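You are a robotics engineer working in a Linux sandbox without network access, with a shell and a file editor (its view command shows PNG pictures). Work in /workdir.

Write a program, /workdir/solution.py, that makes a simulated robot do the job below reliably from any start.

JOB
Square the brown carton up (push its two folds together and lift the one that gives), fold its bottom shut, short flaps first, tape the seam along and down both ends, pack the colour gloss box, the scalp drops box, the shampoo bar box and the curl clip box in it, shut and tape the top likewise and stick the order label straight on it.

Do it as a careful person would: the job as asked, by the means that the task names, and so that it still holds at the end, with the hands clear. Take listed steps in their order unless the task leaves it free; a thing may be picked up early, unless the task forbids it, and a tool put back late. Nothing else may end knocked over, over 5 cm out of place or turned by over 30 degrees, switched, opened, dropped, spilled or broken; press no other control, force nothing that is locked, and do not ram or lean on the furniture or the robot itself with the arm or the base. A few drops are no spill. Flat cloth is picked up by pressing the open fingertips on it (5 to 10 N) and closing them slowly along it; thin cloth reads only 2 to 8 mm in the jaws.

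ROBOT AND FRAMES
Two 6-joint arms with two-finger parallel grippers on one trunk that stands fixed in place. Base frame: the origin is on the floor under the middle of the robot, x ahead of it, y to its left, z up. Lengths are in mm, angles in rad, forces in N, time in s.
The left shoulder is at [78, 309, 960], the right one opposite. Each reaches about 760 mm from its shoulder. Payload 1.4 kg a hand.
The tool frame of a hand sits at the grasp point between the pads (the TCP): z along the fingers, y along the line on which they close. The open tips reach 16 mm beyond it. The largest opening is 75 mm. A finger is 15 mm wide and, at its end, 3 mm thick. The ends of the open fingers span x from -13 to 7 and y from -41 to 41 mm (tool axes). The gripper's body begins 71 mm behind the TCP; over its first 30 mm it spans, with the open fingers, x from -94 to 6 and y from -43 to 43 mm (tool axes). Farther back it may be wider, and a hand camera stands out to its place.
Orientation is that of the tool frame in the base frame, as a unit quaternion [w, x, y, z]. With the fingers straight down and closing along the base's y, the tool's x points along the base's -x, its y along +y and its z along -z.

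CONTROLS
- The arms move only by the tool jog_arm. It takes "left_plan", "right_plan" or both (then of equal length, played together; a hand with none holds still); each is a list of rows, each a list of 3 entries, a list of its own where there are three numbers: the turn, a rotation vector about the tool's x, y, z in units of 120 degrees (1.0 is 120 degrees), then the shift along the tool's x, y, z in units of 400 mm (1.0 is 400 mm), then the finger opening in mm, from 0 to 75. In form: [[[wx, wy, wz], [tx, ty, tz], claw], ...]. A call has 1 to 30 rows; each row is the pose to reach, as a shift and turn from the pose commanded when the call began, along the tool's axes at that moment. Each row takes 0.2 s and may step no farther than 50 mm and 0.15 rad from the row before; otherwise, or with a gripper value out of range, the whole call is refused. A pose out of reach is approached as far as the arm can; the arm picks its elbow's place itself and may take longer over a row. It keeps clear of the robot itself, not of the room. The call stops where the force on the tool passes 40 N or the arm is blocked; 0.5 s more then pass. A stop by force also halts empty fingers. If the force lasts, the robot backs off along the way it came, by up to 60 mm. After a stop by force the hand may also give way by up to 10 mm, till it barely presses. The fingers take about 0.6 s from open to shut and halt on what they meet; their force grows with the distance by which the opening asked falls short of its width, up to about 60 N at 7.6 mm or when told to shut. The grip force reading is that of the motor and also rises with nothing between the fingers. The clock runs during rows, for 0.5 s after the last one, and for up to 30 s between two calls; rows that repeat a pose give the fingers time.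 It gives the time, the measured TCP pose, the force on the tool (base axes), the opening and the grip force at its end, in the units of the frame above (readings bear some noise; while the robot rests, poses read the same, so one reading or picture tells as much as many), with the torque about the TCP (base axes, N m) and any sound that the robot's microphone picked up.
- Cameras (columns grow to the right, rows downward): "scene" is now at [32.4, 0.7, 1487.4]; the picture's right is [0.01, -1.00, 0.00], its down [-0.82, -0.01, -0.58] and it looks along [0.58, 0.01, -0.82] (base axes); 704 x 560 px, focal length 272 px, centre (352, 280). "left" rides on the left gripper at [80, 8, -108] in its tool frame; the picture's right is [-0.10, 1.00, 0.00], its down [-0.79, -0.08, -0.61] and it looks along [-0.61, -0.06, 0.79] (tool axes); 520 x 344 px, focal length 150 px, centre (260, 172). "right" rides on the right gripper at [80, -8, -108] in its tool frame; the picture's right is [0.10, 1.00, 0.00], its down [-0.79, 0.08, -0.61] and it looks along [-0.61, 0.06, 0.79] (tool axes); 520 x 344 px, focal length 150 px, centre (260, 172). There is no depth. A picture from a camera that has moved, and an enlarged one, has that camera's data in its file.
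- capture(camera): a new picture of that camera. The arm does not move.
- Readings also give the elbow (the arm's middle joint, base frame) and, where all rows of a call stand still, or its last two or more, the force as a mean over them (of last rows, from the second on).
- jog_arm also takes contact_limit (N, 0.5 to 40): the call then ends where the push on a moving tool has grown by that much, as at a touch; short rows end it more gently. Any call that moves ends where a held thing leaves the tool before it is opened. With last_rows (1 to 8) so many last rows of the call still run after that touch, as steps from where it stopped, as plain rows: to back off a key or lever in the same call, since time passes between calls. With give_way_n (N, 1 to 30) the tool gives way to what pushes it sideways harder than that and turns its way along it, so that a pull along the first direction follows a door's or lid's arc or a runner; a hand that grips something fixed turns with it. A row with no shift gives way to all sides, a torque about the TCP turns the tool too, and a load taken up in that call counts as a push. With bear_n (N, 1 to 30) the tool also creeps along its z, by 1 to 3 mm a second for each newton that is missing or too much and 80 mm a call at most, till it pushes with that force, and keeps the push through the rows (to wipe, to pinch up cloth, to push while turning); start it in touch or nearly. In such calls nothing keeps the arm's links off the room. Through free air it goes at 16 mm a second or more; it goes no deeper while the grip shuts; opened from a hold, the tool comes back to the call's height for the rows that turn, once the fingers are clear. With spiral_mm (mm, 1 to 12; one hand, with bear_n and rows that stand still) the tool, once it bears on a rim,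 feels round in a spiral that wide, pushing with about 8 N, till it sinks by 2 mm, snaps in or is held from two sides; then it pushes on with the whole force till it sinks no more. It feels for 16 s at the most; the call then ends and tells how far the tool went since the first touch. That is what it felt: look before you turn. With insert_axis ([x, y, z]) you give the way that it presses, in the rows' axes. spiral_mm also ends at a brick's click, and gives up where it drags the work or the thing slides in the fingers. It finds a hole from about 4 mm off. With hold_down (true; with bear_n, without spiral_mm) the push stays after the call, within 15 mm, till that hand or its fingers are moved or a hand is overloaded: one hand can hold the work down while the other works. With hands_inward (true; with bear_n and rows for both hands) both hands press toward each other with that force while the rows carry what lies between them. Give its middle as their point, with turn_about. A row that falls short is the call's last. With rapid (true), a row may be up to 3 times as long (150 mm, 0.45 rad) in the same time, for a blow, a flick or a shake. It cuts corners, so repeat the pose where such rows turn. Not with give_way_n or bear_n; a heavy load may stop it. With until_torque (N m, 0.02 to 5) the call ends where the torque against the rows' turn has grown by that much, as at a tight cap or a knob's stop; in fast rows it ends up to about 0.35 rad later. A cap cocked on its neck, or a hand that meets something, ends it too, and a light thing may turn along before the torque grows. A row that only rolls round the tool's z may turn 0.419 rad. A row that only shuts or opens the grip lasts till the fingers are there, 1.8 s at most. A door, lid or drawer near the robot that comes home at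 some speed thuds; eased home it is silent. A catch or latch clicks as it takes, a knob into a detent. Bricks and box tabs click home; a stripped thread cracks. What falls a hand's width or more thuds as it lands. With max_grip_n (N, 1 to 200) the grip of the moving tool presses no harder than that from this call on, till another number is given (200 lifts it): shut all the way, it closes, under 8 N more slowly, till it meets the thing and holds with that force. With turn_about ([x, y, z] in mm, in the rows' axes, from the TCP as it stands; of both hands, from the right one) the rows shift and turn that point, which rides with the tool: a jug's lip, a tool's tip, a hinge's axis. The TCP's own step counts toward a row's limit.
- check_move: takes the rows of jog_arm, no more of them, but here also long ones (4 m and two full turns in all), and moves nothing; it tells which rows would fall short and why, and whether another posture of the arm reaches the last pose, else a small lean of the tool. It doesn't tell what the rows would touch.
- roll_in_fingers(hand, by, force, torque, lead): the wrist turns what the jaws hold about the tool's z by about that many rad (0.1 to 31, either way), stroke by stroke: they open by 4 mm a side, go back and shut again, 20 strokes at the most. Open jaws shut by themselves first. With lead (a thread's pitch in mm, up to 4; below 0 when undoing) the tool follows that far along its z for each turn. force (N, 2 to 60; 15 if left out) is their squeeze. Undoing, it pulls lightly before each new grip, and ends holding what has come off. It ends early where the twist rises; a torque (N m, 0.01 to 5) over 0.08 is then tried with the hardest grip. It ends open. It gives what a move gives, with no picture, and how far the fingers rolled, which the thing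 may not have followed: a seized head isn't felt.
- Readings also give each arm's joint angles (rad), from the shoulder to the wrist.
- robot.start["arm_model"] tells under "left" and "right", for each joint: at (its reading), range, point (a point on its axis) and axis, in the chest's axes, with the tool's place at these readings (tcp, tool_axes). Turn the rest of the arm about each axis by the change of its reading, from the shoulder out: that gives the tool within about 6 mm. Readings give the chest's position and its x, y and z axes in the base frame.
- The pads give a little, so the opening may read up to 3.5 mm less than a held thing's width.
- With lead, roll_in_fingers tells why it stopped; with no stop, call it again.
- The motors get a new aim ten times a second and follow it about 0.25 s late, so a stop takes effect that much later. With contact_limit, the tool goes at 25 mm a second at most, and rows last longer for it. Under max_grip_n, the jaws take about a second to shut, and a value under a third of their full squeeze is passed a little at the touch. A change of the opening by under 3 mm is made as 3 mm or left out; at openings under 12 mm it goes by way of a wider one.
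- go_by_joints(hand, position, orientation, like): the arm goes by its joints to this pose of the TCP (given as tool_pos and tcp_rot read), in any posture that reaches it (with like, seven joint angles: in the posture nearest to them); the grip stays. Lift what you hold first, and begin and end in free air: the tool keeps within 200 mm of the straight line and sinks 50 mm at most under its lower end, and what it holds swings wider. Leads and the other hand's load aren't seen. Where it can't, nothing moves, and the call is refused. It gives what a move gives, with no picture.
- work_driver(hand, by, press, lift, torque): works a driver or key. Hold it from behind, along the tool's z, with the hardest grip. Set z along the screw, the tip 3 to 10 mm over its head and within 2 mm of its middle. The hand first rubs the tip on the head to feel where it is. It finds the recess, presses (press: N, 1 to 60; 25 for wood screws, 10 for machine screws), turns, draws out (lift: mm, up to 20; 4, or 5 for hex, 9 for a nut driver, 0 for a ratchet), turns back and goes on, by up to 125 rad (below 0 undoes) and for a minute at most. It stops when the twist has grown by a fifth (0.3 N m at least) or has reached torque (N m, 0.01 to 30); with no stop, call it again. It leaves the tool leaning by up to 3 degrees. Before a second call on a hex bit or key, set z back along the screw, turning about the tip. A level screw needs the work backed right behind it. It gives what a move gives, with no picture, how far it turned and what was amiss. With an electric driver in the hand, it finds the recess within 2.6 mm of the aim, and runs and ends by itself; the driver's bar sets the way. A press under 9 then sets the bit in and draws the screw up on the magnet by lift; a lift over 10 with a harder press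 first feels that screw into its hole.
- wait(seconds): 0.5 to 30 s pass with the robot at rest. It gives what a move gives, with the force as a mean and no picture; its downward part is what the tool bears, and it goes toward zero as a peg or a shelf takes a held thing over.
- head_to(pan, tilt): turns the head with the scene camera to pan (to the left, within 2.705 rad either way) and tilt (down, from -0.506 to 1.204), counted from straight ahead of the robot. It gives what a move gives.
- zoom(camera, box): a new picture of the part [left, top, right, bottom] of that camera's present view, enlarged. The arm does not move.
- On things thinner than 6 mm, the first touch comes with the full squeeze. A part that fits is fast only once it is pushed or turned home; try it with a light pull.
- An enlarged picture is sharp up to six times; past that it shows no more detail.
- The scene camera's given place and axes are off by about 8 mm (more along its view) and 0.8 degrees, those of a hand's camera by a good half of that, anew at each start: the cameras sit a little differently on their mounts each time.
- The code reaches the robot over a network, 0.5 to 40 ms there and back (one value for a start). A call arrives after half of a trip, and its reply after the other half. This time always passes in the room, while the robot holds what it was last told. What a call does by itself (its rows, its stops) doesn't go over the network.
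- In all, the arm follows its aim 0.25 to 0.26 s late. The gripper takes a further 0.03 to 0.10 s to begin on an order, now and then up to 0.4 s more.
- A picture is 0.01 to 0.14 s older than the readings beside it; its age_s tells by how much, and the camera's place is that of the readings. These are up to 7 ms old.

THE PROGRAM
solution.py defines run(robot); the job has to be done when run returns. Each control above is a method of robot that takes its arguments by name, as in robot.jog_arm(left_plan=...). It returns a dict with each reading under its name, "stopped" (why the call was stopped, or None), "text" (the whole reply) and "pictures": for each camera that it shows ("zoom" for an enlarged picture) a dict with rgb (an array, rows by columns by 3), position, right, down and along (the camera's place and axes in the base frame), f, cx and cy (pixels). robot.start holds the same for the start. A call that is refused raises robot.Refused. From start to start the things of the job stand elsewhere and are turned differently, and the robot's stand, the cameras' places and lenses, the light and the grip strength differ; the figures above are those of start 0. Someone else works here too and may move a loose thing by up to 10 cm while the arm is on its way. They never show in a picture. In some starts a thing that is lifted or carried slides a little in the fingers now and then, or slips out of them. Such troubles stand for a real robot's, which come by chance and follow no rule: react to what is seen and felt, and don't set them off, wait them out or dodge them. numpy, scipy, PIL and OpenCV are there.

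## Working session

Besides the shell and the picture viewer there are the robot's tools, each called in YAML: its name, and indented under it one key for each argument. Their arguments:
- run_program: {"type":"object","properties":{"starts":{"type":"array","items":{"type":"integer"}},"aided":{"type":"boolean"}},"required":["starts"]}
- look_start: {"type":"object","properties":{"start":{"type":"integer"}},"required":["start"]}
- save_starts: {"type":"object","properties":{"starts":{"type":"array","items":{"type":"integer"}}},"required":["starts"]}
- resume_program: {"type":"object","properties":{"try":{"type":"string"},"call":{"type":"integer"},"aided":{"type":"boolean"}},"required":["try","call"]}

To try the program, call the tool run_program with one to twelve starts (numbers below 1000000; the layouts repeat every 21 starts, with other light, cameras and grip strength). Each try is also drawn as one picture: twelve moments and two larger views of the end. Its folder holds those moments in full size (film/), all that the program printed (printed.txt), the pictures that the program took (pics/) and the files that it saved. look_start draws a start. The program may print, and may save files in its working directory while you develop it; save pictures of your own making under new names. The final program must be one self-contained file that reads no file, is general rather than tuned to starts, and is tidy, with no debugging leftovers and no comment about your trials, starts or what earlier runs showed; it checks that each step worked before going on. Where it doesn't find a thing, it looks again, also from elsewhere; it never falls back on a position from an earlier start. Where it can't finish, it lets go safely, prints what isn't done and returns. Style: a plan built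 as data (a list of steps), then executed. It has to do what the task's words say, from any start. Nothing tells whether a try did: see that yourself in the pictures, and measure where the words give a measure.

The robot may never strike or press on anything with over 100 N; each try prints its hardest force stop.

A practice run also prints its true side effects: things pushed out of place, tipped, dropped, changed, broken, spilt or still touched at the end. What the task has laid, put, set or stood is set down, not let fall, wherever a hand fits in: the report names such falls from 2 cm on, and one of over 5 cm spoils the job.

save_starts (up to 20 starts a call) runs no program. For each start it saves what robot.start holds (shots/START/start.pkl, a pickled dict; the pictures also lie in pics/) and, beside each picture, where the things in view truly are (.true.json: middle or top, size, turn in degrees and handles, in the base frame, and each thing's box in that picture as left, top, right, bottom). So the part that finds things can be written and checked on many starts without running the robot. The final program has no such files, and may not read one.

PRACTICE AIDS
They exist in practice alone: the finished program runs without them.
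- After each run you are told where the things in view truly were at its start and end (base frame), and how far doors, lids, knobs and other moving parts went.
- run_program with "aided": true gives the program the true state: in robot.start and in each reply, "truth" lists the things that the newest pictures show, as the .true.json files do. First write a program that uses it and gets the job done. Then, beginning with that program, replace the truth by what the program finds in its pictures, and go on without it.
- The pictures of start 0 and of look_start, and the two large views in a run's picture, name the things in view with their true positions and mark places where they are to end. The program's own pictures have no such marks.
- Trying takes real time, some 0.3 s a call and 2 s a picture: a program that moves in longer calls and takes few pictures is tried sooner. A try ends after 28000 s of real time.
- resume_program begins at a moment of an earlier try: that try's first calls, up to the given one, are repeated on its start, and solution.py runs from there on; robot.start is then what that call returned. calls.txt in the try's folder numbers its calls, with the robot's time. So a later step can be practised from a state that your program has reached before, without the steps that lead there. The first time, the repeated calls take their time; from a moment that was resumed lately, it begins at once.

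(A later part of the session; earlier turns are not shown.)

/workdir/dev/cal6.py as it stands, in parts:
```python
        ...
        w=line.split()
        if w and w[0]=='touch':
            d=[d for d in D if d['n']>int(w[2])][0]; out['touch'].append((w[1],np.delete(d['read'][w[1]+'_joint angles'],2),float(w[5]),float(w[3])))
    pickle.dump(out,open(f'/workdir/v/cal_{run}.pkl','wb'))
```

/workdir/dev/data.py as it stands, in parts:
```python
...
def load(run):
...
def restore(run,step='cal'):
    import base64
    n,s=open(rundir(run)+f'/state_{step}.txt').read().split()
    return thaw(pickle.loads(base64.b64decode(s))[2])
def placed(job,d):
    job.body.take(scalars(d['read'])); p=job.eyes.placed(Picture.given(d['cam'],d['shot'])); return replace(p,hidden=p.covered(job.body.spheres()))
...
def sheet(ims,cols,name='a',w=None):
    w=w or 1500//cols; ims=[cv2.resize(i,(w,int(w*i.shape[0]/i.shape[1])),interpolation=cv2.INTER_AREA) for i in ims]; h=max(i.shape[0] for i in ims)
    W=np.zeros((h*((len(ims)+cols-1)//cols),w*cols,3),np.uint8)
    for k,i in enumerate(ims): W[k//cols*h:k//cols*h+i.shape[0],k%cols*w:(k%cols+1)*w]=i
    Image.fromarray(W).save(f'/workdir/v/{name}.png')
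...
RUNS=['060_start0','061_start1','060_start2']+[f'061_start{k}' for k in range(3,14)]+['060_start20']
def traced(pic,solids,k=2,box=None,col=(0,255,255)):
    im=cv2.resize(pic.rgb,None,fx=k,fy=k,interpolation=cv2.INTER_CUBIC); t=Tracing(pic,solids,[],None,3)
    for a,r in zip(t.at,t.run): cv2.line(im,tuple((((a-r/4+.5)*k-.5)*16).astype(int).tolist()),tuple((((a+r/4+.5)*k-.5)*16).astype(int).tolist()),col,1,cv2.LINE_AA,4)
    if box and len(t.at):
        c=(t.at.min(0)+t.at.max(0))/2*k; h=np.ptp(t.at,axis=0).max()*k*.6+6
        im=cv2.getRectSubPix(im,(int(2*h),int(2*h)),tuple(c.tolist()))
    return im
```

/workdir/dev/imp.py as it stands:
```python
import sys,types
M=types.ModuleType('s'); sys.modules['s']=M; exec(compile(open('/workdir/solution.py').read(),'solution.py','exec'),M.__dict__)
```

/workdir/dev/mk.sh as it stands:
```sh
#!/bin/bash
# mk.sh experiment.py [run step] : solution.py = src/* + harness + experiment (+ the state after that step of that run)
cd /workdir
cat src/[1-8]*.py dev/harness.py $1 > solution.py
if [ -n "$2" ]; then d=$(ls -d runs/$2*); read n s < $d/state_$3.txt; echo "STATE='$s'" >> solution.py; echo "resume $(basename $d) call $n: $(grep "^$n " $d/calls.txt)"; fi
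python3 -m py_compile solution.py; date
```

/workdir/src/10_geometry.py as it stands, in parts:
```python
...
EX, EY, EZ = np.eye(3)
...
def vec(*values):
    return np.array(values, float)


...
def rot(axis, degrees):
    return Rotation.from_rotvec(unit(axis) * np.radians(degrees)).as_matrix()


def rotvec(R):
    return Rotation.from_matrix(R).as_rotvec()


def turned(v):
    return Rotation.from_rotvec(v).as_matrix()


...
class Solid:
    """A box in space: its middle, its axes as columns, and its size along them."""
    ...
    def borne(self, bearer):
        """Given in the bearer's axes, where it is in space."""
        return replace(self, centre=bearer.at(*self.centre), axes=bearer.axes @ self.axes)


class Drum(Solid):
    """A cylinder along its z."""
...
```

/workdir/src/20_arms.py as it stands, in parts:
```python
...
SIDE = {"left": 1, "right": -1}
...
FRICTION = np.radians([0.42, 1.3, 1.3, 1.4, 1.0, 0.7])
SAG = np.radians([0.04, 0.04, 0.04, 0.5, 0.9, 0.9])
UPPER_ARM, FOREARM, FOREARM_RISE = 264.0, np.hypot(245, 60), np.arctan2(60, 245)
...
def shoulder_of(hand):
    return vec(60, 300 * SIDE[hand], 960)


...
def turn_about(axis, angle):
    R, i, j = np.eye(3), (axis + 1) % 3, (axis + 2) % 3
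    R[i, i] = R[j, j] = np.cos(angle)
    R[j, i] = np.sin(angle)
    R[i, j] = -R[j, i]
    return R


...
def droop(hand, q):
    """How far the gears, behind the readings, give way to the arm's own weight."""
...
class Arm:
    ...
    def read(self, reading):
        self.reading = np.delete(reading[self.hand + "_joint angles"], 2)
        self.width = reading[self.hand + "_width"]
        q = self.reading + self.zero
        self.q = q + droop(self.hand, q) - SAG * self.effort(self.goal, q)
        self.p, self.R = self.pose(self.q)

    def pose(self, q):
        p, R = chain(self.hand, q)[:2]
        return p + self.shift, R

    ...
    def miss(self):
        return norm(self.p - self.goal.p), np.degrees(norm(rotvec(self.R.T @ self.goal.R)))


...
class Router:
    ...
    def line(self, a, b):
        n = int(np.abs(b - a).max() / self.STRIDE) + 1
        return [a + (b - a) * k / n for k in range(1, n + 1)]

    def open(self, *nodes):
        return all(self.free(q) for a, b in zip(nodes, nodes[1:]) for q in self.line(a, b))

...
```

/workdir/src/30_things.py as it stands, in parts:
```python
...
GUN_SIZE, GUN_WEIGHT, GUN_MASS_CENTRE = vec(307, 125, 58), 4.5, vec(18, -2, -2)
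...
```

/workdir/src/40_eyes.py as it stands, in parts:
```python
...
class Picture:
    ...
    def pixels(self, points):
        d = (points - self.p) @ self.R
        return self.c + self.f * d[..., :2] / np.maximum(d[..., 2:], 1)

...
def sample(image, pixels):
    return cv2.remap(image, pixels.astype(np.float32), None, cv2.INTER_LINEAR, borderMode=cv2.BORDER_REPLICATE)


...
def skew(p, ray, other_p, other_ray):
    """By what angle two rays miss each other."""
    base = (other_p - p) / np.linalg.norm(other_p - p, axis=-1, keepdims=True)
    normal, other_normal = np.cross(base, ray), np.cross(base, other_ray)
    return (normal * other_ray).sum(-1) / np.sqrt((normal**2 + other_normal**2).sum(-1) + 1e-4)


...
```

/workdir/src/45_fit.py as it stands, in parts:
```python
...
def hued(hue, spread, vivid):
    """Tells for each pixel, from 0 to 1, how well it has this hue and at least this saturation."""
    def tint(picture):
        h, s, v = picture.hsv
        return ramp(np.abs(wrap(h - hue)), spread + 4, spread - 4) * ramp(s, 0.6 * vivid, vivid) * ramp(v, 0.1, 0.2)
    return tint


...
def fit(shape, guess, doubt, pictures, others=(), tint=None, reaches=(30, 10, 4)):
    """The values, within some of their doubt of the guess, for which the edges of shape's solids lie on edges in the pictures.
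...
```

```bash
cd /workdir && grep touch runs/060_start0/out.txt runs/061_start1/out.txt; sed -i "s/if w and w\[0\]=='touch':/if w and w[0]=='touch' and w[2].isdigit():/" dev/cal6.py; export OMP_NUM_THREADS=1; python3 dev/cal6.py 0
cat > dev/cal7.py <<'E'
exec(open('/workdir/dev/data.py').read())
def chain2(hand,q,L):
    s=SIDE[hand]
    R0=turn_about(2,-s*q[0]);R1=R0@turn_about(1,q[1]);R2=R1@turn_about(1,q[2]-np.pi/2);R3=R2@turn_about(1,q[3]);R4=R3@turn_about(2,s*(q[4]-np.pi/2));R5=R4@turn_about(0,-s*q[5])
    tcp=(20+L[0])*R0[:,0]+(264+L[1])*R1[:,2]+R2@vec(245+L[2],0,60)+(74+L[3])*R3[:,0]+R5@vec(166.3,0,-44)
    B=turned(vec(s*L[4],L[5],0))
    return shoulder_of(hand)+B@tcp,B@np.column_stack([-R5[:,2],R5[:,1],R5[:,0]])
NAMES=['L0','L1','L2','L3','roll','pitch','sag1','sag2','sag3','sag4','sag5']
def solve(C,extra,anchor=1.,jit=(1,.002),base=np.zeros(11),x0=None,own=(.012,.012,.012,.05,.04,.04,10,10,6)):
    md=vec(3,3,3,.007,.007,.007); ad=np.r_[own,extra]; doubt=np.r_[2*md,md,md,ad,ad]+1e-9
    dr=[None if r is None else droop(c,r) for c,r in zip(C['cam'],C['read'])]
    def tool(h,r,d,e):
        E=e[9:]+base; p,R=chain2(h,r+e[:6]+d*(1+np.r_[0,E[6:]]),E); return p+e[6:9],R
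    def poses(x):
        parts=dict(zip(('scene','left','right','L','R'),np.split(x,(6,12,18,38)))); out=[]
        for c,r,d in zip(C['cam'],C['read'],dr):
            p,R=C['scene'] if r is None else tool(c,r,d,parts[c[0].upper()])
            out.append((p+R@(C['mounts'][c][0]+parts[c][:3]),R@turned(parts[c][3:])@C['mounts'][c][1]))
        return [np.array(a) for a in zip(*out)]
    a,b,rays,orays=C['pairs']; n=len(C['cam']); N=len(doubt)
    J0=np.array([np.r_[[jit[0]]*3,[jit[1]]*3]*(c!='scene') for c in C['cam']]).ravel()
    local=np.einsum('nji,nkj->nki',C['R'],C['A'][None,:,0]-C['p'][:,None])
    def carried(p,R): return (p[:,None]+np.einsum('nij,nkj->nki',R,local)).mean(0)
    x=np.zeros(N+6*n); columns=np.hstack([6*a[:,None]+np.arange(6),6*b[:,None]+np.arange(6)]).ravel()
    for it,slack in enumerate((0.08,0.05,0.03,0.015,0.008,0.004,0.003,0.002,0.002,0.002)):
        p,R=poses(x[:N]*doubt)
        if it in(0,4):
            nud=[poses((x[:N]+.01*s)*doubt) for s in np.eye(N)]
            motion=np.hstack([np.array([np.hstack([p2-p,rotvec(R2@R.transpose(0,2,1))]).ravel() for p2,R2 in nud]).T/.01,np.diag(J0)])
        e=(x[N:]*J0).reshape(n,6); p=p+e[:,:3]; R=turned(e[:,3:])@R
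        u,v=np.einsum("nij,nj->ni",R[a],rays),np.einsum("nij,nj->ni",R[b],orays); miss=skew(p[a],u,p[b],v)
        bs=[(skew(p[a]+1e-3*ax,u,p[b],v)-miss)/1e-3 for ax in np.eye(3)]
        bt=[(skew(p[a],u+1e-6*np.cross(ax,u),p[b],v)-miss)/1e-6 for ax in np.eye(3)]
        bo=[(skew(p[a],u,p[b],v+1e-6*np.cross(ax,v))-miss)/1e-6 for ax in np.eye(3)]
        w=1/(1+(miss/slack)**2)/slack/3
        sl=np.column_stack(bs+bt+[-s for s in bs]+bo)*w[:,None]
        J=sparse.csr_matrix((sl.ravel(),columns,np.arange(0,sl.size+1,12)),shape=(len(miss),6*n))
        H=(J.T@J).toarray(); g=J.T@(miss*w)
        if anchor:
            X=carried(p,R); arm=X[:,None]-p; K=np.concatenate([np.broadcast_to(EZ,arm.shape),np.cross(arm,EZ)],-1).reshape(len(X),-1)/n/anchor
            H+=K.T@K; g+=K.T@((X[:,2]-C['A'][:,1,2])/anchor)
        HH=motion.T@H@motion+np.eye(len(x)); x-=np.linalg.solve(HH,motion.T@g+x)
    X=carried(p,R)-C['A'][:,1]; y=x[:N]*doubt; T=[]
    for h,r,z,old in C['touch']:
        e_=y[18:38] if h=='left' else y[38:]; tp,tR=tool(h,r,droop(h,r),e_); f=-3*EZ
        T.append(min((tp+tR@vec(xx,yy,16))[2] for xx in(4,-9) for yy in(3,-3))-z)
    return dict(x=y,z=x[:N],sd=np.sqrt(np.diag(np.linalg.inv(HH)))[:N]*doubt,X=X,e=e,T=np.array(T),met=(np.abs(miss)<.004).sum(),rms=np.sqrt(np.mean(miss[np.abs(miss)<.004]**2)))
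CS={r:pickle.load(open(f'/workdir/v/cal_{r}.pkl','rb')) for r in RUNS}
if __name__=='__main__':
  for name,ex,an in (('free',np.zeros(11),0),('anch',np.zeros(11),1.),('extra',vec(2,2,2,2,.01,.01,1,1,.5,.5,.5),1.)):
    print(name); E=[]
    for r,C in CS.items():
        s=solve(C,ex,an); E+=[s['x'][27:38],s['x'][47:58]]
        print(' ',r[4:].ljust(8),'dz',s['X'][:,2],'jit %.1f %.2f'%(s['e'][3:,:3].std(),57.3*s['e'][3:,3:].std()),'prior %.0f'%(s['z']**2).sum(),s['met'],'touch',s['T'],flush=True)
    E=np.array(E)*vec(1,1,1,1,57.3,57.3,1,1,1,1,1); print(dict(zip(NAMES,zip(E.mean(0).round(2).tolist(),E.std(0).round(2).tolist()))))
E
python3 dev/cal7.py
```

```text
runs/060_start0/out.txt:touch right [ 504.4 -407.   736.6] -16.4 lean 0
runs/060_start0/out.txt:touch right [ 500.4 -404.6  736.8] -16.3 lean 0
runs/060_start0/out.txt:== touch done #122 t=200.9 cpu=0.2
runs/061_start1/out.txt:touch left 106 -7.4 0 740.0
runs/061_start1/out.txt:touch left 113 -7.4 35 740.0
runs/061_start1/out.txt:touch right 122 -11.5 0 752.8
runs/061_start1/out.txt:touch right 129 -11.9 35 752.8
runs/061_start1/out.txt:== touch done #134 t=224.4 cpu=1.7
060_start0 [-9.9, -13.2, -11.2, -15.2, -14.2, -12.0, -12.1, -9.8, -9.9]
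060_start2 [-1.5, -1.6, 0.0, -0.9, -1.5, -0.4, -2.4, 0.6, -1.3]
061_start4 [-4.0, -5.3, -2.0, -4.8, -6.0, -3.8, -6.7, -1.5, -4.3]
061_start6 [-6.6, -5.1, -8.1, -8.2, -9.4, -7.7, -8.0, -6.7, -7.1]
061_start8 [-5.1, -5.7, -7.6, -6.9, -7.1, -7.7, -7.5, -5.4, -5.2]
061_start10 [-1.9, -2.4, -2.4, -2.0, -2.6, -0.2, -1.5, -0.1, -1.3]
061_start12 [-5.8, -4.9, -3.4, -4.7, -5.5, -5.1, -4.8, -4.7, -4.4]
060_start20 [-7.3, -7.5, -5.4, -7.9, -10.3, -7.6, -8.0, -6.0, -6.4]
free
  start0   dz [ -9.7 -12.9 -11.  -14.9 -13.9 -11.8 -11.8  -9.6  -9.7] jit 0.4 0.09 prior 30 12010 touch []
  start1   dz [ -7.5  -5.7  -6.6  -4.4  -7.3 -10.7 -10.3  -6.6  -6.3] jit 0.5 0.10 prior 20 14462 touch [ -9.2  -9.  -11.3 -11.8]
  start2   dz [-1.7 -1.8 -0.2 -1.2 -1.8 -0.7 -2.7  0.4 -1.6] jit 0.5 0.07 prior 12 11992 touch []
  start3   dz [-12.7 -13.  -12.6 -13.  -13.  -10.3 -10.7 -11.4 -11.8] jit 0.6 0.09 prior 16 15155 touch [-12.7 -12.6 -12.4 -13. ]
  start4   dz [-4.1 -5.4 -2.2 -4.9 -6.2 -4.1 -6.9 -1.7 -4.5] jit 0.5 0.07 prior 18 15211 touch [ -7.3  -7.8 -10.  -10.6]
  start5   dz [-5.8 -8.5 -7.  -8.8 -9.1 -8.6 -8.8 -7.4 -7.7] jit 0.6 0.10 prior 17 15396 touch [ -8.7  -9.5 -11.4 -11.2]
  start6   dz [ -6.9  -5.4  -8.6  -8.7 -10.   -7.8  -8.3  -7.   -7.5] jit 0.6 0.08 prior 17 15700 touch [-9.1 -9.6 -9.3 -8.7]
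  start7   dz [-10.   -1.9  -4.2  -2.8  -5.   -3.7  -3.6  -1.7  -1.6] jit 0.4 0.10 prior 30 14859 touch [-4.2 -4.8 -6.9 -7. ]
  start8   dz [-5.9 -6.4 -8.5 -7.7 -8.  -8.3 -8.2 -6.  -5.9] jit 0.6 0.09 prior 13 15557 touch [ -8.   -9.  -10.2 -10.8]
  start9   dz [ -7.6  -5.3  -4.1  -7.7 -10.7  -8.  -10.3  -6.4  -8.7] jit 0.4 0.09 prior 22 16073 touch [ -7.9  -7.8 -12.4 -12.8]
  start10  dz [-1.5 -1.9 -1.6 -1.1 -1.4  1.1  0.3  0.9  0.1] jit 0.6 0.11 prior 25 11313 touch [-3.3 -4.  -6.7 -7.3]
  start11  dz [-1.9 -1.  -2.  -2.8 -3.2 -3.8 -4.2 -1.6 -2.1] jit 0.6 0.08 prior 10 13150 touch [-3.8 -4.1 -6.3 -6.1]
  start12  dz [-3.5 -2.7 -1.1 -2.5 -3.4 -2.8 -2.6 -2.4 -2.3] jit 0.5 0.11 prior 26 14442 touch [-1.6 -2.4 -5.4 -5.8]
  start13  dz [-4.8 -5.4 -7.9 -6.2 -8.7 -6.4 -9.2 -3.5 -6.3] jit 0.5 0.10 prior 22 11189 touch [ -8.2  -8.4 -11.8 -12.6]
  start20  dz [-6.3 -6.6 -4.8 -6.7 -8.9 -6.5 -6.6 -5.1 -5.2] jit 0.5 0.08 prior 16 12913 touch []
{'L0': (0.0, 0.0), 'L1': (0.0, 0.0), 'L2': (-0.0, 0.0), 'L3': (0.0, 0.0), 'roll': (0.0, 0.0), 'pitch': (-0.0, 0.0), 'sag1': (0.0, 0.0), 'sag2': (0.0, 0.0), 'sag3': (-0.0, 0.0), 'sag4': (0.0, 0.0), 'sag5': (0.0, 0.0)}
anch
  start0   dz [ 1.5 -1.1  0.3 -2.8 -1.5 -0.6  0.   1.4  2. ] jit 0.4 0.09 prior 36 11965 touch []
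  start1   dz [-0.5  1.   0.3  2.  -0.  -2.6 -2.2  0.6  1.1] jit 0.5 0.10 prior 24 14462 touch [-1.4 -1.1 -3.3 -3.8]
  start2   dz [-0.5 -0.7  0.9  0.1 -0.4  0.5 -1.3  1.6 -0.3] jit 0.5 0.07 prior 12 11990 touch []
  start3   dz [-0.4 -0.9 -0.6 -0.8 -0.6  1.1  0.8  0.4  0.2] jit 0.6 0.09 prior 24 15137 touch [-0.4 -0.2 -0.  -0.6]
  start4   dz [ 0.1 -1.   1.9 -0.4 -1.4  0.2 -2.2  2.5  0.1] jit 0.5 0.07 prior 18 15194 touch [-2.7 -3.2 -5.3 -6. ]
  start5   dz [ 1.7 -0.6  0.6 -0.9 -1.  -0.6 -0.6  0.4  0.4] jit 0.6 0.10 prior 19 15390 touch [-0.7 -1.4 -3.2 -3.1]
  start6   dz [ 0.6  2.  -0.9 -0.9 -1.9 -0.2 -0.3  0.6  0.5] jit 0.6 0.08 prior 19 15701 touch [-1.1 -1.6 -1.2 -0.7]
  start7   dz [-5.9  1.8 -0.   1.2 -0.8 -0.5 -0.1  1.8  2.2] jit 0.4 0.10 prior 30 14816 touch [-0.2 -0.9 -3.1 -3.2]
  start8   dz [ 1.1  0.5 -1.3 -0.5 -0.7 -1.1 -0.8  1.   1.3] jit 0.6 0.09 prior 16 15555 touch [-0.6 -1.6 -2.8 -3.4]
  start9   dz [-0.2  1.9  2.9 -0.  -2.7 -0.3 -2.1  1.  -0.8] jit 0.4 0.09 prior 24 16060 touch [-0.  -0.  -4.4 -4.9]
  start10  dz [-0.5 -1.1 -0.9 -0.3 -0.6  1.1  0.3  1.3  0.5] jit 0.6 0.11 prior 25 11307 touch [-2.6 -3.3 -6.  -6.6]
  start11  dz [ 0.4  1.3  0.4 -0.4 -0.7 -1.1 -1.4  0.8  0.5] jit 0.6 0.08 prior 11 13155 touch [-1.3 -1.6 -3.7 -3.5]
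  start12  dz [-0.9 -0.1  1.4  0.1 -0.7 -0.3 -0.   0.1  0.4] jit 0.5 0.11 prior 26 14418 touch [ 1.   0.2 -2.7 -3.2]
  start13  dz [ 1.1  0.8 -1.3  0.3 -1.9  0.1 -2.3  2.6  0.3] jit 0.6 0.10 prior 22 11160 touch [-1.6 -1.8 -4.8 -5.7]
  start20  dz [ 0.1 -0.5  1.2 -0.4 -2.4 -0.3 -0.1  1.   1.2] jit 0.5 0.08 prior 18 12918 touch []
{'L0': (0.0, 0.0), 'L1': (0.0, 0.0), 'L2': (-0.0, 0.0), 'L3': (0.0, 0.0), 'roll': (0.0, 0.0), 'pitch': (-0.0, 0.0), 'sag1': (0.0, 0.0), 'sag2': (0.0, 0.0), 'sag3': (-0.0, 0.0), 'sag4': (-0.0, 0.0), 'sag5': (0.0, 0.0)}
extra
  start0   dz [ 0.4 -0.7 -0.4 -1.9 -0.  -1.2  0.8  0.3  2.3] jit 0.5 0.07 prior 34 12060 touch []
  start1   dz [-0.9 -0.1 -0.1  0.3  0.3 -1.2 -0.4  0.6  1.3] jit 0.5 0.08 prior 27 14522 touch [-2.  -1.7 -1.2 -1.7]
  start2   dz [-0.5 -1.   0.5  0.3  0.1  0.3 -1.1  1.4  0.1] jit 0.4 0.07 prior 14 12011 touch []
  start3   dz [ 0.1 -0.6 -0.6 -0.4  0.5 -0.1  0.2 -0.   0.3] jit 0.6 0.08 prior 21 15162 touch [ 0.2  0.5 -0.8 -1.4]
  start4   dz [-0.6 -0.9  0.7  0.1 -0.  -0.3 -1.1  1.5  0.6] jit 0.5 0.07 prior 21 15225 touch [-2.9 -3.3 -4.9 -5.6]
  start5   dz [ 0.7 -0.5 -0.  -0.9 -0.2 -0.7  0.3 -0.   1. ] jit 0.5 0.08 prior 19 15417 touch [-0.8 -1.5 -2.2 -2. ]
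  start6   dz [ 0.   0.7 -0.6 -0.6 -0.4 -0.8  0.4 -0.1  1.1] jit 0.6 0.08 prior 18 15734 touch [-1.3 -1.8 -1.2 -0.6]
  start7   dz [-5.   1.8  0.8  1.6  0.4 -1.9 -0.7  0.9  2.1] jit 0.4 0.09 prior 30 14935 touch [ 0.3 -0.3 -3.9 -4.1]
  start8   dz [ 0.4 -0.3 -1.2 -0.3 -0.1 -1.   0.1  0.4  1.6] jit 0.5 0.07 prior 16 15578 touch [-1.3 -2.1 -1.9 -2.3]
  start9   dz [-0.7  0.6  0.9  0.4 -1.1 -0.5 -0.2  0.2  0.4] jit 0.4 0.08 prior 24 16074 touch [-2.6 -2.4 -3.3 -3.7]
  start10  dz [ 0.2 -0.7 -0.7  0.2 -0.3  0.4 -0.5  1.2  0.3] jit 0.6 0.10 prior 29 11347 touch [-2.4 -2.9 -8.7 -9.3]
  start11  dz [-0.2  0.6 -0.2 -0.5 -0.5 -0.6 -0.3  0.6  1. ] jit 0.6 0.07 prior 12 13165 touch [-2.5 -2.6 -3.1 -2.8]
  start12  dz [-1.2 -0.   1.1  0.3 -0.4 -0.5  0.2 -0.1  0.6] jit 0.4 0.08 prior 27 14495 touch [-0.1 -1.  -3.1 -3.6]
  start13  dz [-0.4 -0.2 -0.7  0.6 -0.5 -0.2 -0.8  1.4  0.8] jit 0.5 0.08 prior 29 11299 touch [-2.  -2.2 -4.3 -5.1]
  start20  dz [ 0.4 -1.   0.5 -0.  -1.5 -0.7  0.3  0.4  1.4] jit 0.5 0.07 prior 20 12920 touch []
{'L0': (0.64, 0.6), 'L1': (0.14, 0.53), 'L2': (-0.31, 0.56), 'L3': (-0.06, 0.52), 'roll': (0.04, 0.22), 'pitch': (-0.41, 0.33), 'sag1': (0.45, 0.4), 'sag2': (0.51, 0.22), 'sag3': (0.02, 0.2), 'sag4': (-0.06, 0.16), 'sag5': (0.05, 0.05)}
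```

```bash
cd /workdir && cat > /tmp/t5.py <<'E'
__name__='x'
exec(open('/workdir/dev/cal7.py').read().replace("if __name__=='__main__':","if 0:"))
def go(name,ex,base,**k):
    S=[solve(C,ex,base=base,**k) for C in CS.values()]
    dz=np.array([s['X'][:,2] for s in S]); dz[7,0]=0; E=np.array([s['x'][a:a+11] for s in S for a in (27,47)])*vec(1,1,1,1,57.3,57.3,1,1,1,1,1)
    T=np.array([s['T'] for s in S if len(s['T'])==4]); own=np.array([s['x'][a:a+9] for s in S for a in (18,38)])*np.r_[[57.3]*6,1,1,1]
    xy=np.array([s['X'][:,:2]-s['X'][:,:2].mean(0) for s in S])
    print(name,'dz rms %.2f'%dz.std(),'xy %.2f'%xy.std(),'met',sum(s['met'] for s in S),'touch',T.mean(0),T.std(0),'\n   extra',E.mean(0).round(2).tolist(),'\n   own',own.mean(0).round(2).tolist(),own.std(0).round(2).tolist(),flush=True)
b=lambda s1,s2:vec(0,0,0,0,0,0,s1,s2,0,0,0)
if sys.argv[1]=='0':
    go('sag.5',np.zeros(11),b(.5,.5)); go('sag1',np.zeros(11),b(1,.8)); go('sag.5 nojit',np.zeros(11),b(.5,.5),jit=(0,0))
else:
    go('sag.5 tilt',vec(0,0,0,0,.01,.01,0,0,0,0,0),b(.5,.5)); go('sag free',vec(0,0,0,0,0,0,2,2,.5,.5,.5),b(1,.8)); go('all free',vec(3,3,3,3,.01,.01,2,2,.5,.5,.5),b(1,.8))
E
export OMP_NUM_THREADS=1; (python3 /tmp/t5.py 0 & python3 /tmp/t5.py 1; wait)
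```

```text
sag.5 tilt dz rms 0.77 xy 1.31 met 209891 touch [-1.5 -1.9 -3.3 -3.6] [1.3 1.3 2.  2.2] 
   extra [0.0, 0.0, -0.0, -0.0, 0.04, -0.44, 0.0, 0.0, 0.0, -0.0, 0.0] 
   own [0.08, 0.11, -0.01, 0.72, 0.17, 0.48, 0.45, -0.07, 2.07] [0.35, 0.37, 0.27, 2.3, 1.57, 2.2, 8.16, 4.23, 3.07]
sag.5 dz rms 1.16 xy 1.33 met 209504 touch [-1.  -1.4 -3.4 -3.7] [1.  1.1 1.6 1.8] 
   extra [0.0, 0.0, -0.0, -0.0, 0.0, -0.0, 0.0, 0.0, 0.0, -0.0, 0.0] 
   own [0.08, 0.08, -0.01, 0.72, 0.2, 0.45, 0.03, -0.77, 5.13] [0.34, 0.33, 0.31, 2.29, 1.56, 2.18, 8.14, 4.73, 3.31]
sag free dz rms 1.14 xy 1.32 met 209700 touch [-1.  -1.3 -3.4 -3.7] [1.1 1.1 1.6 1.7] 
   extra [0.0, 0.0, -0.0, 0.0, 0.0, -0.0, -0.48, 0.91, 0.09, -0.13, 0.04] 
   own [0.09, 0.04, -0.13, 0.66, 0.2, 0.46, -0.14, -0.6, 5.15] [0.34, 0.29, 0.26, 2.27, 1.55, 2.18, 8.09, 4.65, 3.09]
sag1 dz rms 1.18 xy 1.33 met 209554 touch [-1.1 -1.5 -3.4 -3.8] [1.1 1.1 1.6 1.8] 
   extra [0.0, 0.0, 0.0, -0.0, 0.0, -0.0, -0.0, 0.0, 0.0, -0.0, 0.0] 
   own [0.09, -0.19, 0.0, 0.81, 0.2, 0.47, 0.09, -0.67, 4.66] [0.34, 0.34, 0.29, 2.3, 1.56, 2.18, 8.15, 4.71, 3.31]
all free dz rms 0.76 xy 1.30 met 209974 touch [-1.3 -1.6 -3.1 -3.4] [1.1 1.1 2.1 2.3] 
   extra [0.95, -0.12, -0.25, -0.11, 0.04, -0.42, -0.45, 0.88, 0.09, -0.06, 0.04] 
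   own [0.09, -0.02, -0.02, 0.63, 0.19, 0.49, 0.32, -0.03, 2.05] [0.35, 0.29, 0.18, 2.24, 1.56, 2.2, 7.89, 4.02, 2.67]
sag.5 nojit dz rms 1.18 xy 1.35 met 183994 touch [-1.  -1.5 -3.9 -4.3] [1.1 1.2 1.2 1.4] 
   extra [0.0, 0.0, -0.0, -0.0, -0.0, -0.0, -0.0, 0.0, 0.0, 0.0, 0.0] 
   own [0.05, 0.14, -0.09, 0.77, 0.27, 0.47, 1.58, -1.3, 5.05] [0.33, 0.49, 0.5, 2.3, 1.58, 2.19, 7.94, 5.27, 3.25]
```

```bash
cd /workdir && sed -i 's/SAG = np.radians(\[0.04, 0.04, 0.04,/SAG = np.radians([0.04, 0.06, 0.06,/' src/20_arms.py && cat > /tmp/t6.py <<'E'
exec(open('/workdir/dev/data.py').read())
M.SAG[:]=np.radians([0.04,0.04,0.04,.5,.9,.9])
RED=hued(0,12,.45); ims=[]
def parts(v):
    return [Solid(vec(*v[0:3]),np.eye(3),vec(*v[3:6])),Drum(vec(v[6],v[7],v[8]),np.eye(3),vec(v[9],v[9],v[10])),Drum(vec(v[6],v[7],v[8]),np.eye(3),vec(v[11],v[11],v[10]+1)),
      Drum(vec(*v[12:15]),np.eye(3),vec(v[15],v[15],v[16])),Drum(vec(v[6],v[7],v[17]),np.eye(3),vec(v[18],v[18],4))]
G=vec(-89,-17.5,0,128,22,36,36,9,0,107,48,75,141.5,-50,0,24,54,27,28)
for run in [RUNS[k] for k in (2,4,7,11,12,13)]:
    D=load(run); job=restore(run,'truth'); A=pickle.load(open(f'/workdir/v/cal_{run}.pkl','rb'))['A']; off=np.median(A[5:,0]-A[5:,1],0)
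    P=[placed(job,d) for d in D[:29]]; P=[replace(p,p=p.p-off) for p in P]; pics=[P[26],P[3]]+P[14:24]
    g=job.gun; pose=lambda v:Solid(g.centre+v[:3],rot(EZ,v[3])@g.axes,GUN_SIZE)
    v,s=fit(lambda v:[p.borne(pose(v)) for p in parts(G)],np.zeros(4),(5,5,3,2),pics,[],RED); print(run,v,s)
    w,s=fit(lambda w:[p.borne(pose(v*vec(1,1,0,1))) for p in parts(w)],G,[3]*len(G),pics,[],RED,(10,6,4,3)); print('   ',w,s)
    ims+=[traced(P[26],[p.borne(pose(v*vec(1,1,0,1))) for p in parts(w)],2,1)]
sheet(ims,3,w=560)
E
dev/mk.sh dev/x19.py; python3 /tmp/t6.py
```

```text
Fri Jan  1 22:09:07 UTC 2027
060_start2 [ 0.8 -0.8 -3.1 -0.7] 0.8298319913446947
    [-90.1 -18.1  -2.3 126.3  20.1  35.8  35.4   9.7  -1.6 110.1  49.5  75.5 142.9 -50.2  -4.1  27.9  54.1  25.2  28.4] 0.816273705762534
061_start4 [ 0.4 -2.4 -4.2 -1.5] 0.8566983029011048
    [-90.1 -16.2  -2.2 128.7  21.9  34.4  35.9   9.2  -3.  107.4  48.1  74.3 141.5 -49.2  -3.8  24.2  54.2  23.6  28.1] 0.8753175271788548
061_start7 [-0.8 -2.4 -2.3 -1.1] 0.8185798527365269
    [-89.1 -19.6  -4.7 124.7  22.3  34.9  34.9  10.6  -0.6 106.4  45.3  74.9 142.1 -49.4  -2.5  24.1  52.2  27.   27.4] 0.8070559952906029
061_start11 [ 0.5 -0.7 -2.5 -0.8] 0.8589393925566289
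    [-90.7 -14.8  -0.5 129.6  23.6  35.6  35.7  10.5  -1.7 107.7  47.7  75.2 141.3 -48.4  -1.   23.1  54.5  27.4  27.9] 0.7955831208304278
061_start12 [-0.1 -3.4 -0.6 -0.8] 0.8065131806710788
    [-90.1 -18.5  -1.2 127.3  23.7  35.9  37.4   9.8  -1.3 107.3  50.4  76.2 142.9 -50.5  -3.2  23.5  52.2  27.5  26.5] 0.7346915091047593
061_start13 [ 3.   0.2 -4.3 -1.2] 0.8508061382001826
    [-91.6 -15.6  -2.2 128.4  20.5  34.5  34.7  10.4  -2.6 106.5  47.5  74.6 141.2 -48.7  -3.4  24.8  54.2  24.6  28.8] 0.8251932599685666
```

View /workdir/v/a.png

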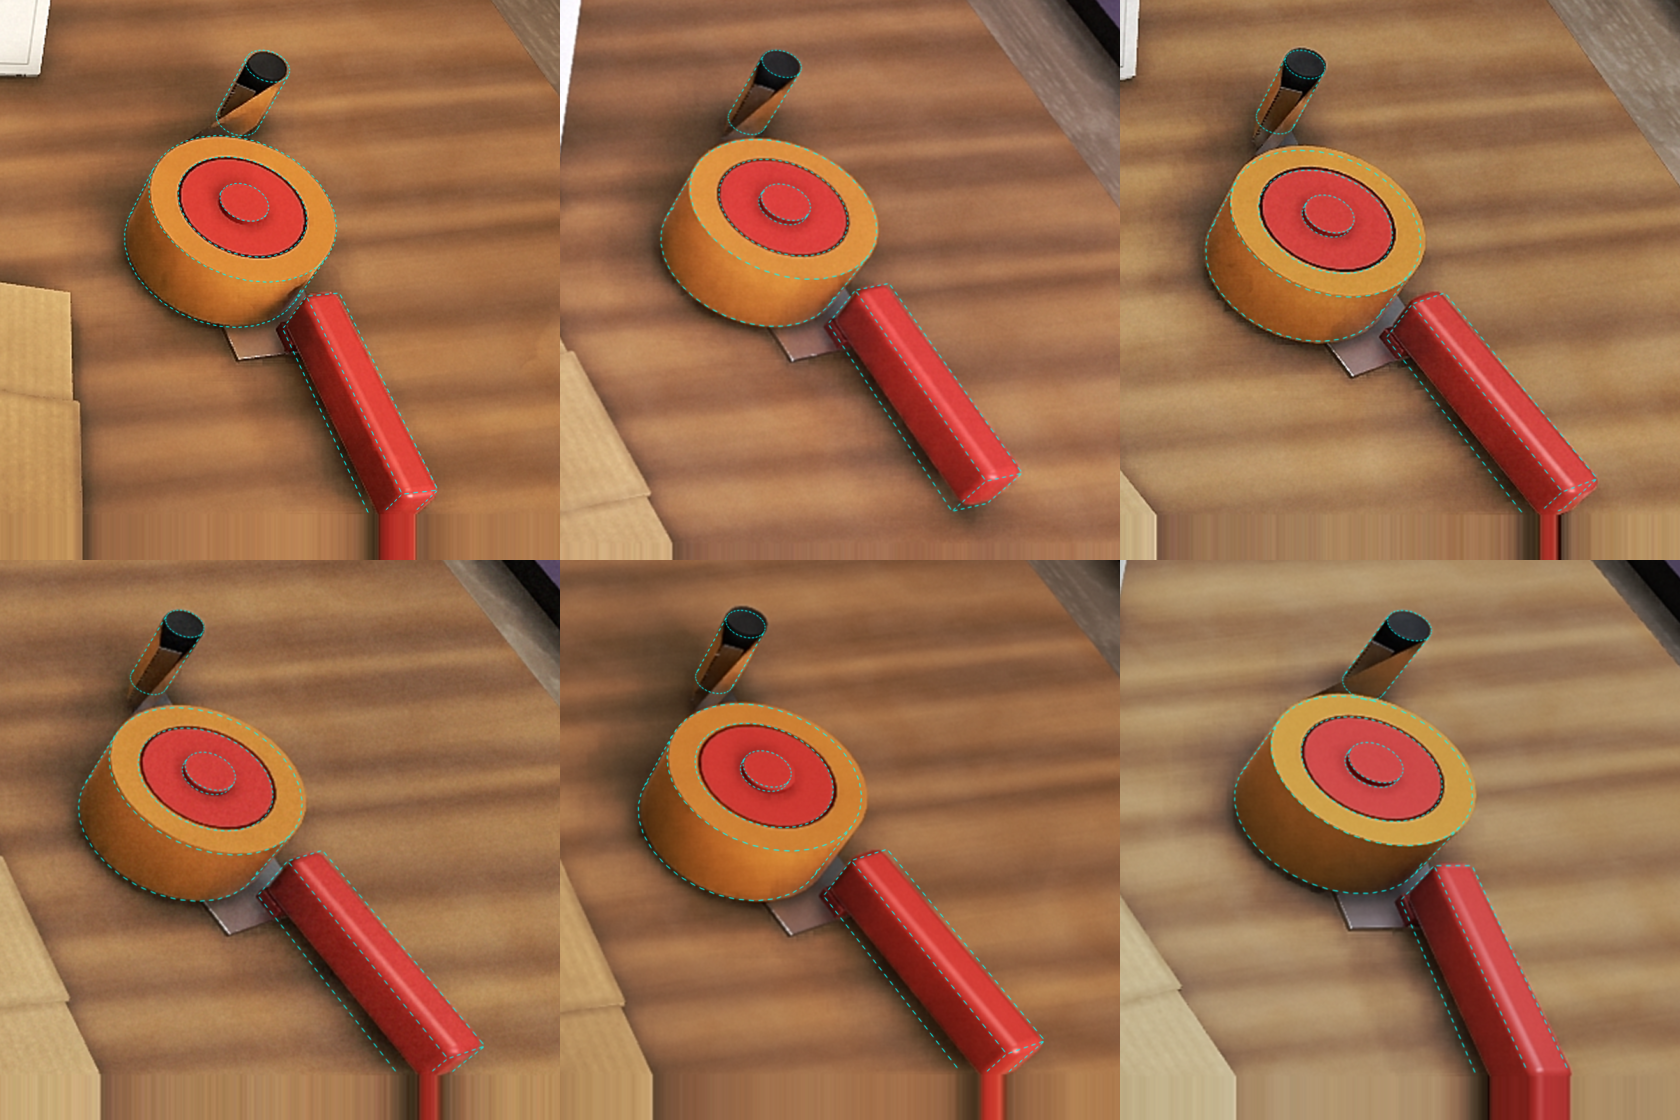

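```bash
cd /workdir && sed -i 's/G=vec(-89,-17.5,0,128,22,36,36,9,0,107,48,75,141.5,-50,0,24,54,27,28)/G=vec(-90,-18,-1,128,25,22,36,10,-2,107,48,75,141.5,-49.5,-2,24,54,26,28)/' /tmp/t6.py && sed -i 's/ims+=\[traced(P\[26\].*/ims+=[traced(p,[q.borne(pose(v*vec(1,1,0,1))) for q in parts(w)],4,1) for p in (P[26],max(P[14:24],key=lambda p:len(Tracing(p,[parts(w)[0].borne(g)],[],None,3).at)))]/; s/sheet(ims,3,w=560)/sheet(ims[:8],4,w=450)/' /tmp/t6.py && python3 /tmp/t6.py; grep -h -o "{'name': 'carton leaflet[^}]*}" -r runs/*/out.txt | head -3; grep -h -o "'carton leaflet': [^)]*)" -r runs/*/out.txt | sort | uniq | head; python3 - <<'E'
import json,glob
for f in sorted(glob.glob('/workdir/runs/06*/layout.json')):
    T=json.load(open(f))
    if 'carton leaflet' in T: print(f[14:26],T['carton leaflet'])
E
```

```text
060_start2 [ 1.  -1.9 -1.1 -0.1] 0.8615062765312942
    [-89.8 -17.3  -1.2 128.   24.9  21.8  36.   10.   -2.  107.   48.   74.6 140.4 -48.9  -2.1  23.9  54.4  23.8  27.9] 0.8778675343033066
061_start4 [ 0.7 -3.8 -2.1 -0.8] 0.8779620660638909
    [-90.2 -15.9   0.3 128.7  24.6  21.3  34.4  12.2  -0.7 107.3  48.4  74.5 141.5 -49.9  -5.5  24.2  54.2  25.5  27.2] 0.8681105308628689
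061_start7 [-0.1 -3.8 -0.6 -0.5] 0.8671825602320709
    [-90.1 -17.6  -1.6 128.1  25.1  22.2  36.   10.   -2.  107.   48.   75.  141.5 -49.5  -2.   24.2  54.   24.8  27.9] 0.8695517792149442
061_start11 [ 1.4 -2.6 -0.9 -0.1] 0.9015547323319262
    [-90.  -16.8  -0.8 127.6  25.   21.9  36.   10.   -2.  107.1  48.   75.  140.3 -48.8  -2.   23.8  54.   24.8  28. ] 0.9146217161055001
061_start12 [ 1.2 -5.7  0.1 -0.1] 0.8531770937654967
    [-90.7 -18.   -1.  127.9  25.   21.9  36.   10.   -0.9 107.1  48.1  75.1 141.5 -49.7  -0.9  24.1  54.   26.   28. ] 0.8604655282473279
061_start13 [ 3.6 -2.1 -3.5 -0.6] 0.8984882902184144
    [-92.2 -17.7  -3.9 128.4  25.1  21.7  36.   10.   -4.9 107.6  47.6  74.  139.8 -47.9  -3.5  25.5  54.4  22.3  28.2] 0.8943916071141069
{'name': 'carton leaflet', 'centre': [769.0, -240.0, 873.0], 'size': [420.0, 193.0, 265.0], 'yaw': -90.0, 'tilt': 0, 'foot_top_z': [740.0, 1005.0]}
```

View /workdir/v/a.png

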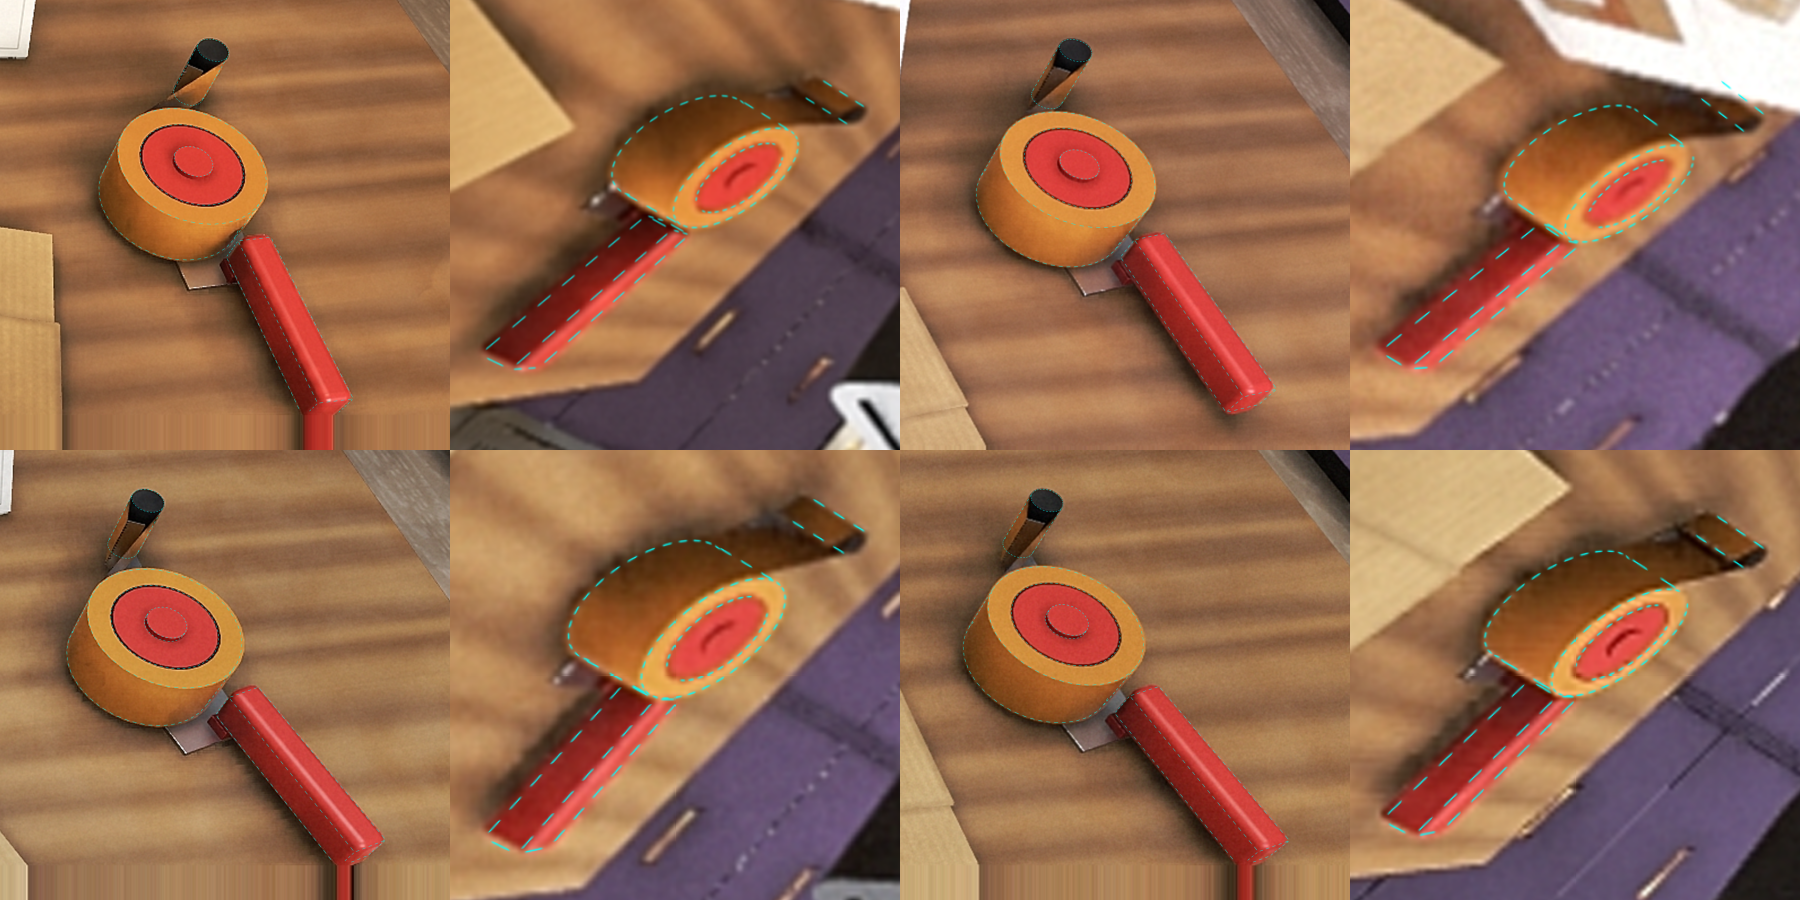

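```bash
cd /workdir && cat > /tmp/t7.py <<'E'
exec(open('/workdir/dev/data.py').read())
ims=[]
for run in RUNS:
    D=load(run); job=restore(run,'truth'); A=pickle.load(open(f'/workdir/v/cal_{run}.pkl','rb'))['A']; off=np.median(A[5:,0]-A[5:,1],0)
    p=placed(job,D[0]); p=replace(p,p=p.p-off)
    g=np.stack(np.meshgrid(np.arange(1200,100,-4.),np.arange(700,-1100,-4.),[740],indexing='ij'),-1)[:,:,0]
    im=sample(p.rgb,p.pixels(g))
    for x in range(200,1200,200): cv2.line(im,(0,(1200-x)//4),(8,(1200-x)//4),(255,255,0))
    for y in range(-1000,700,200): cv2.line(im,((700-y)//4,265),((700-y)//4,275),(255,255,0) if y else (255,0,0))
    cv2.circle(im,(175,275-0),3,(255,0,0)); cv2.putText(im,run[9:],(5,20),0,.7,(255,255,0),2); ims.append(im)
sheet(ims,4,w=450)
E
python3 /tmp/t7.py
```

```text
(no output)
```

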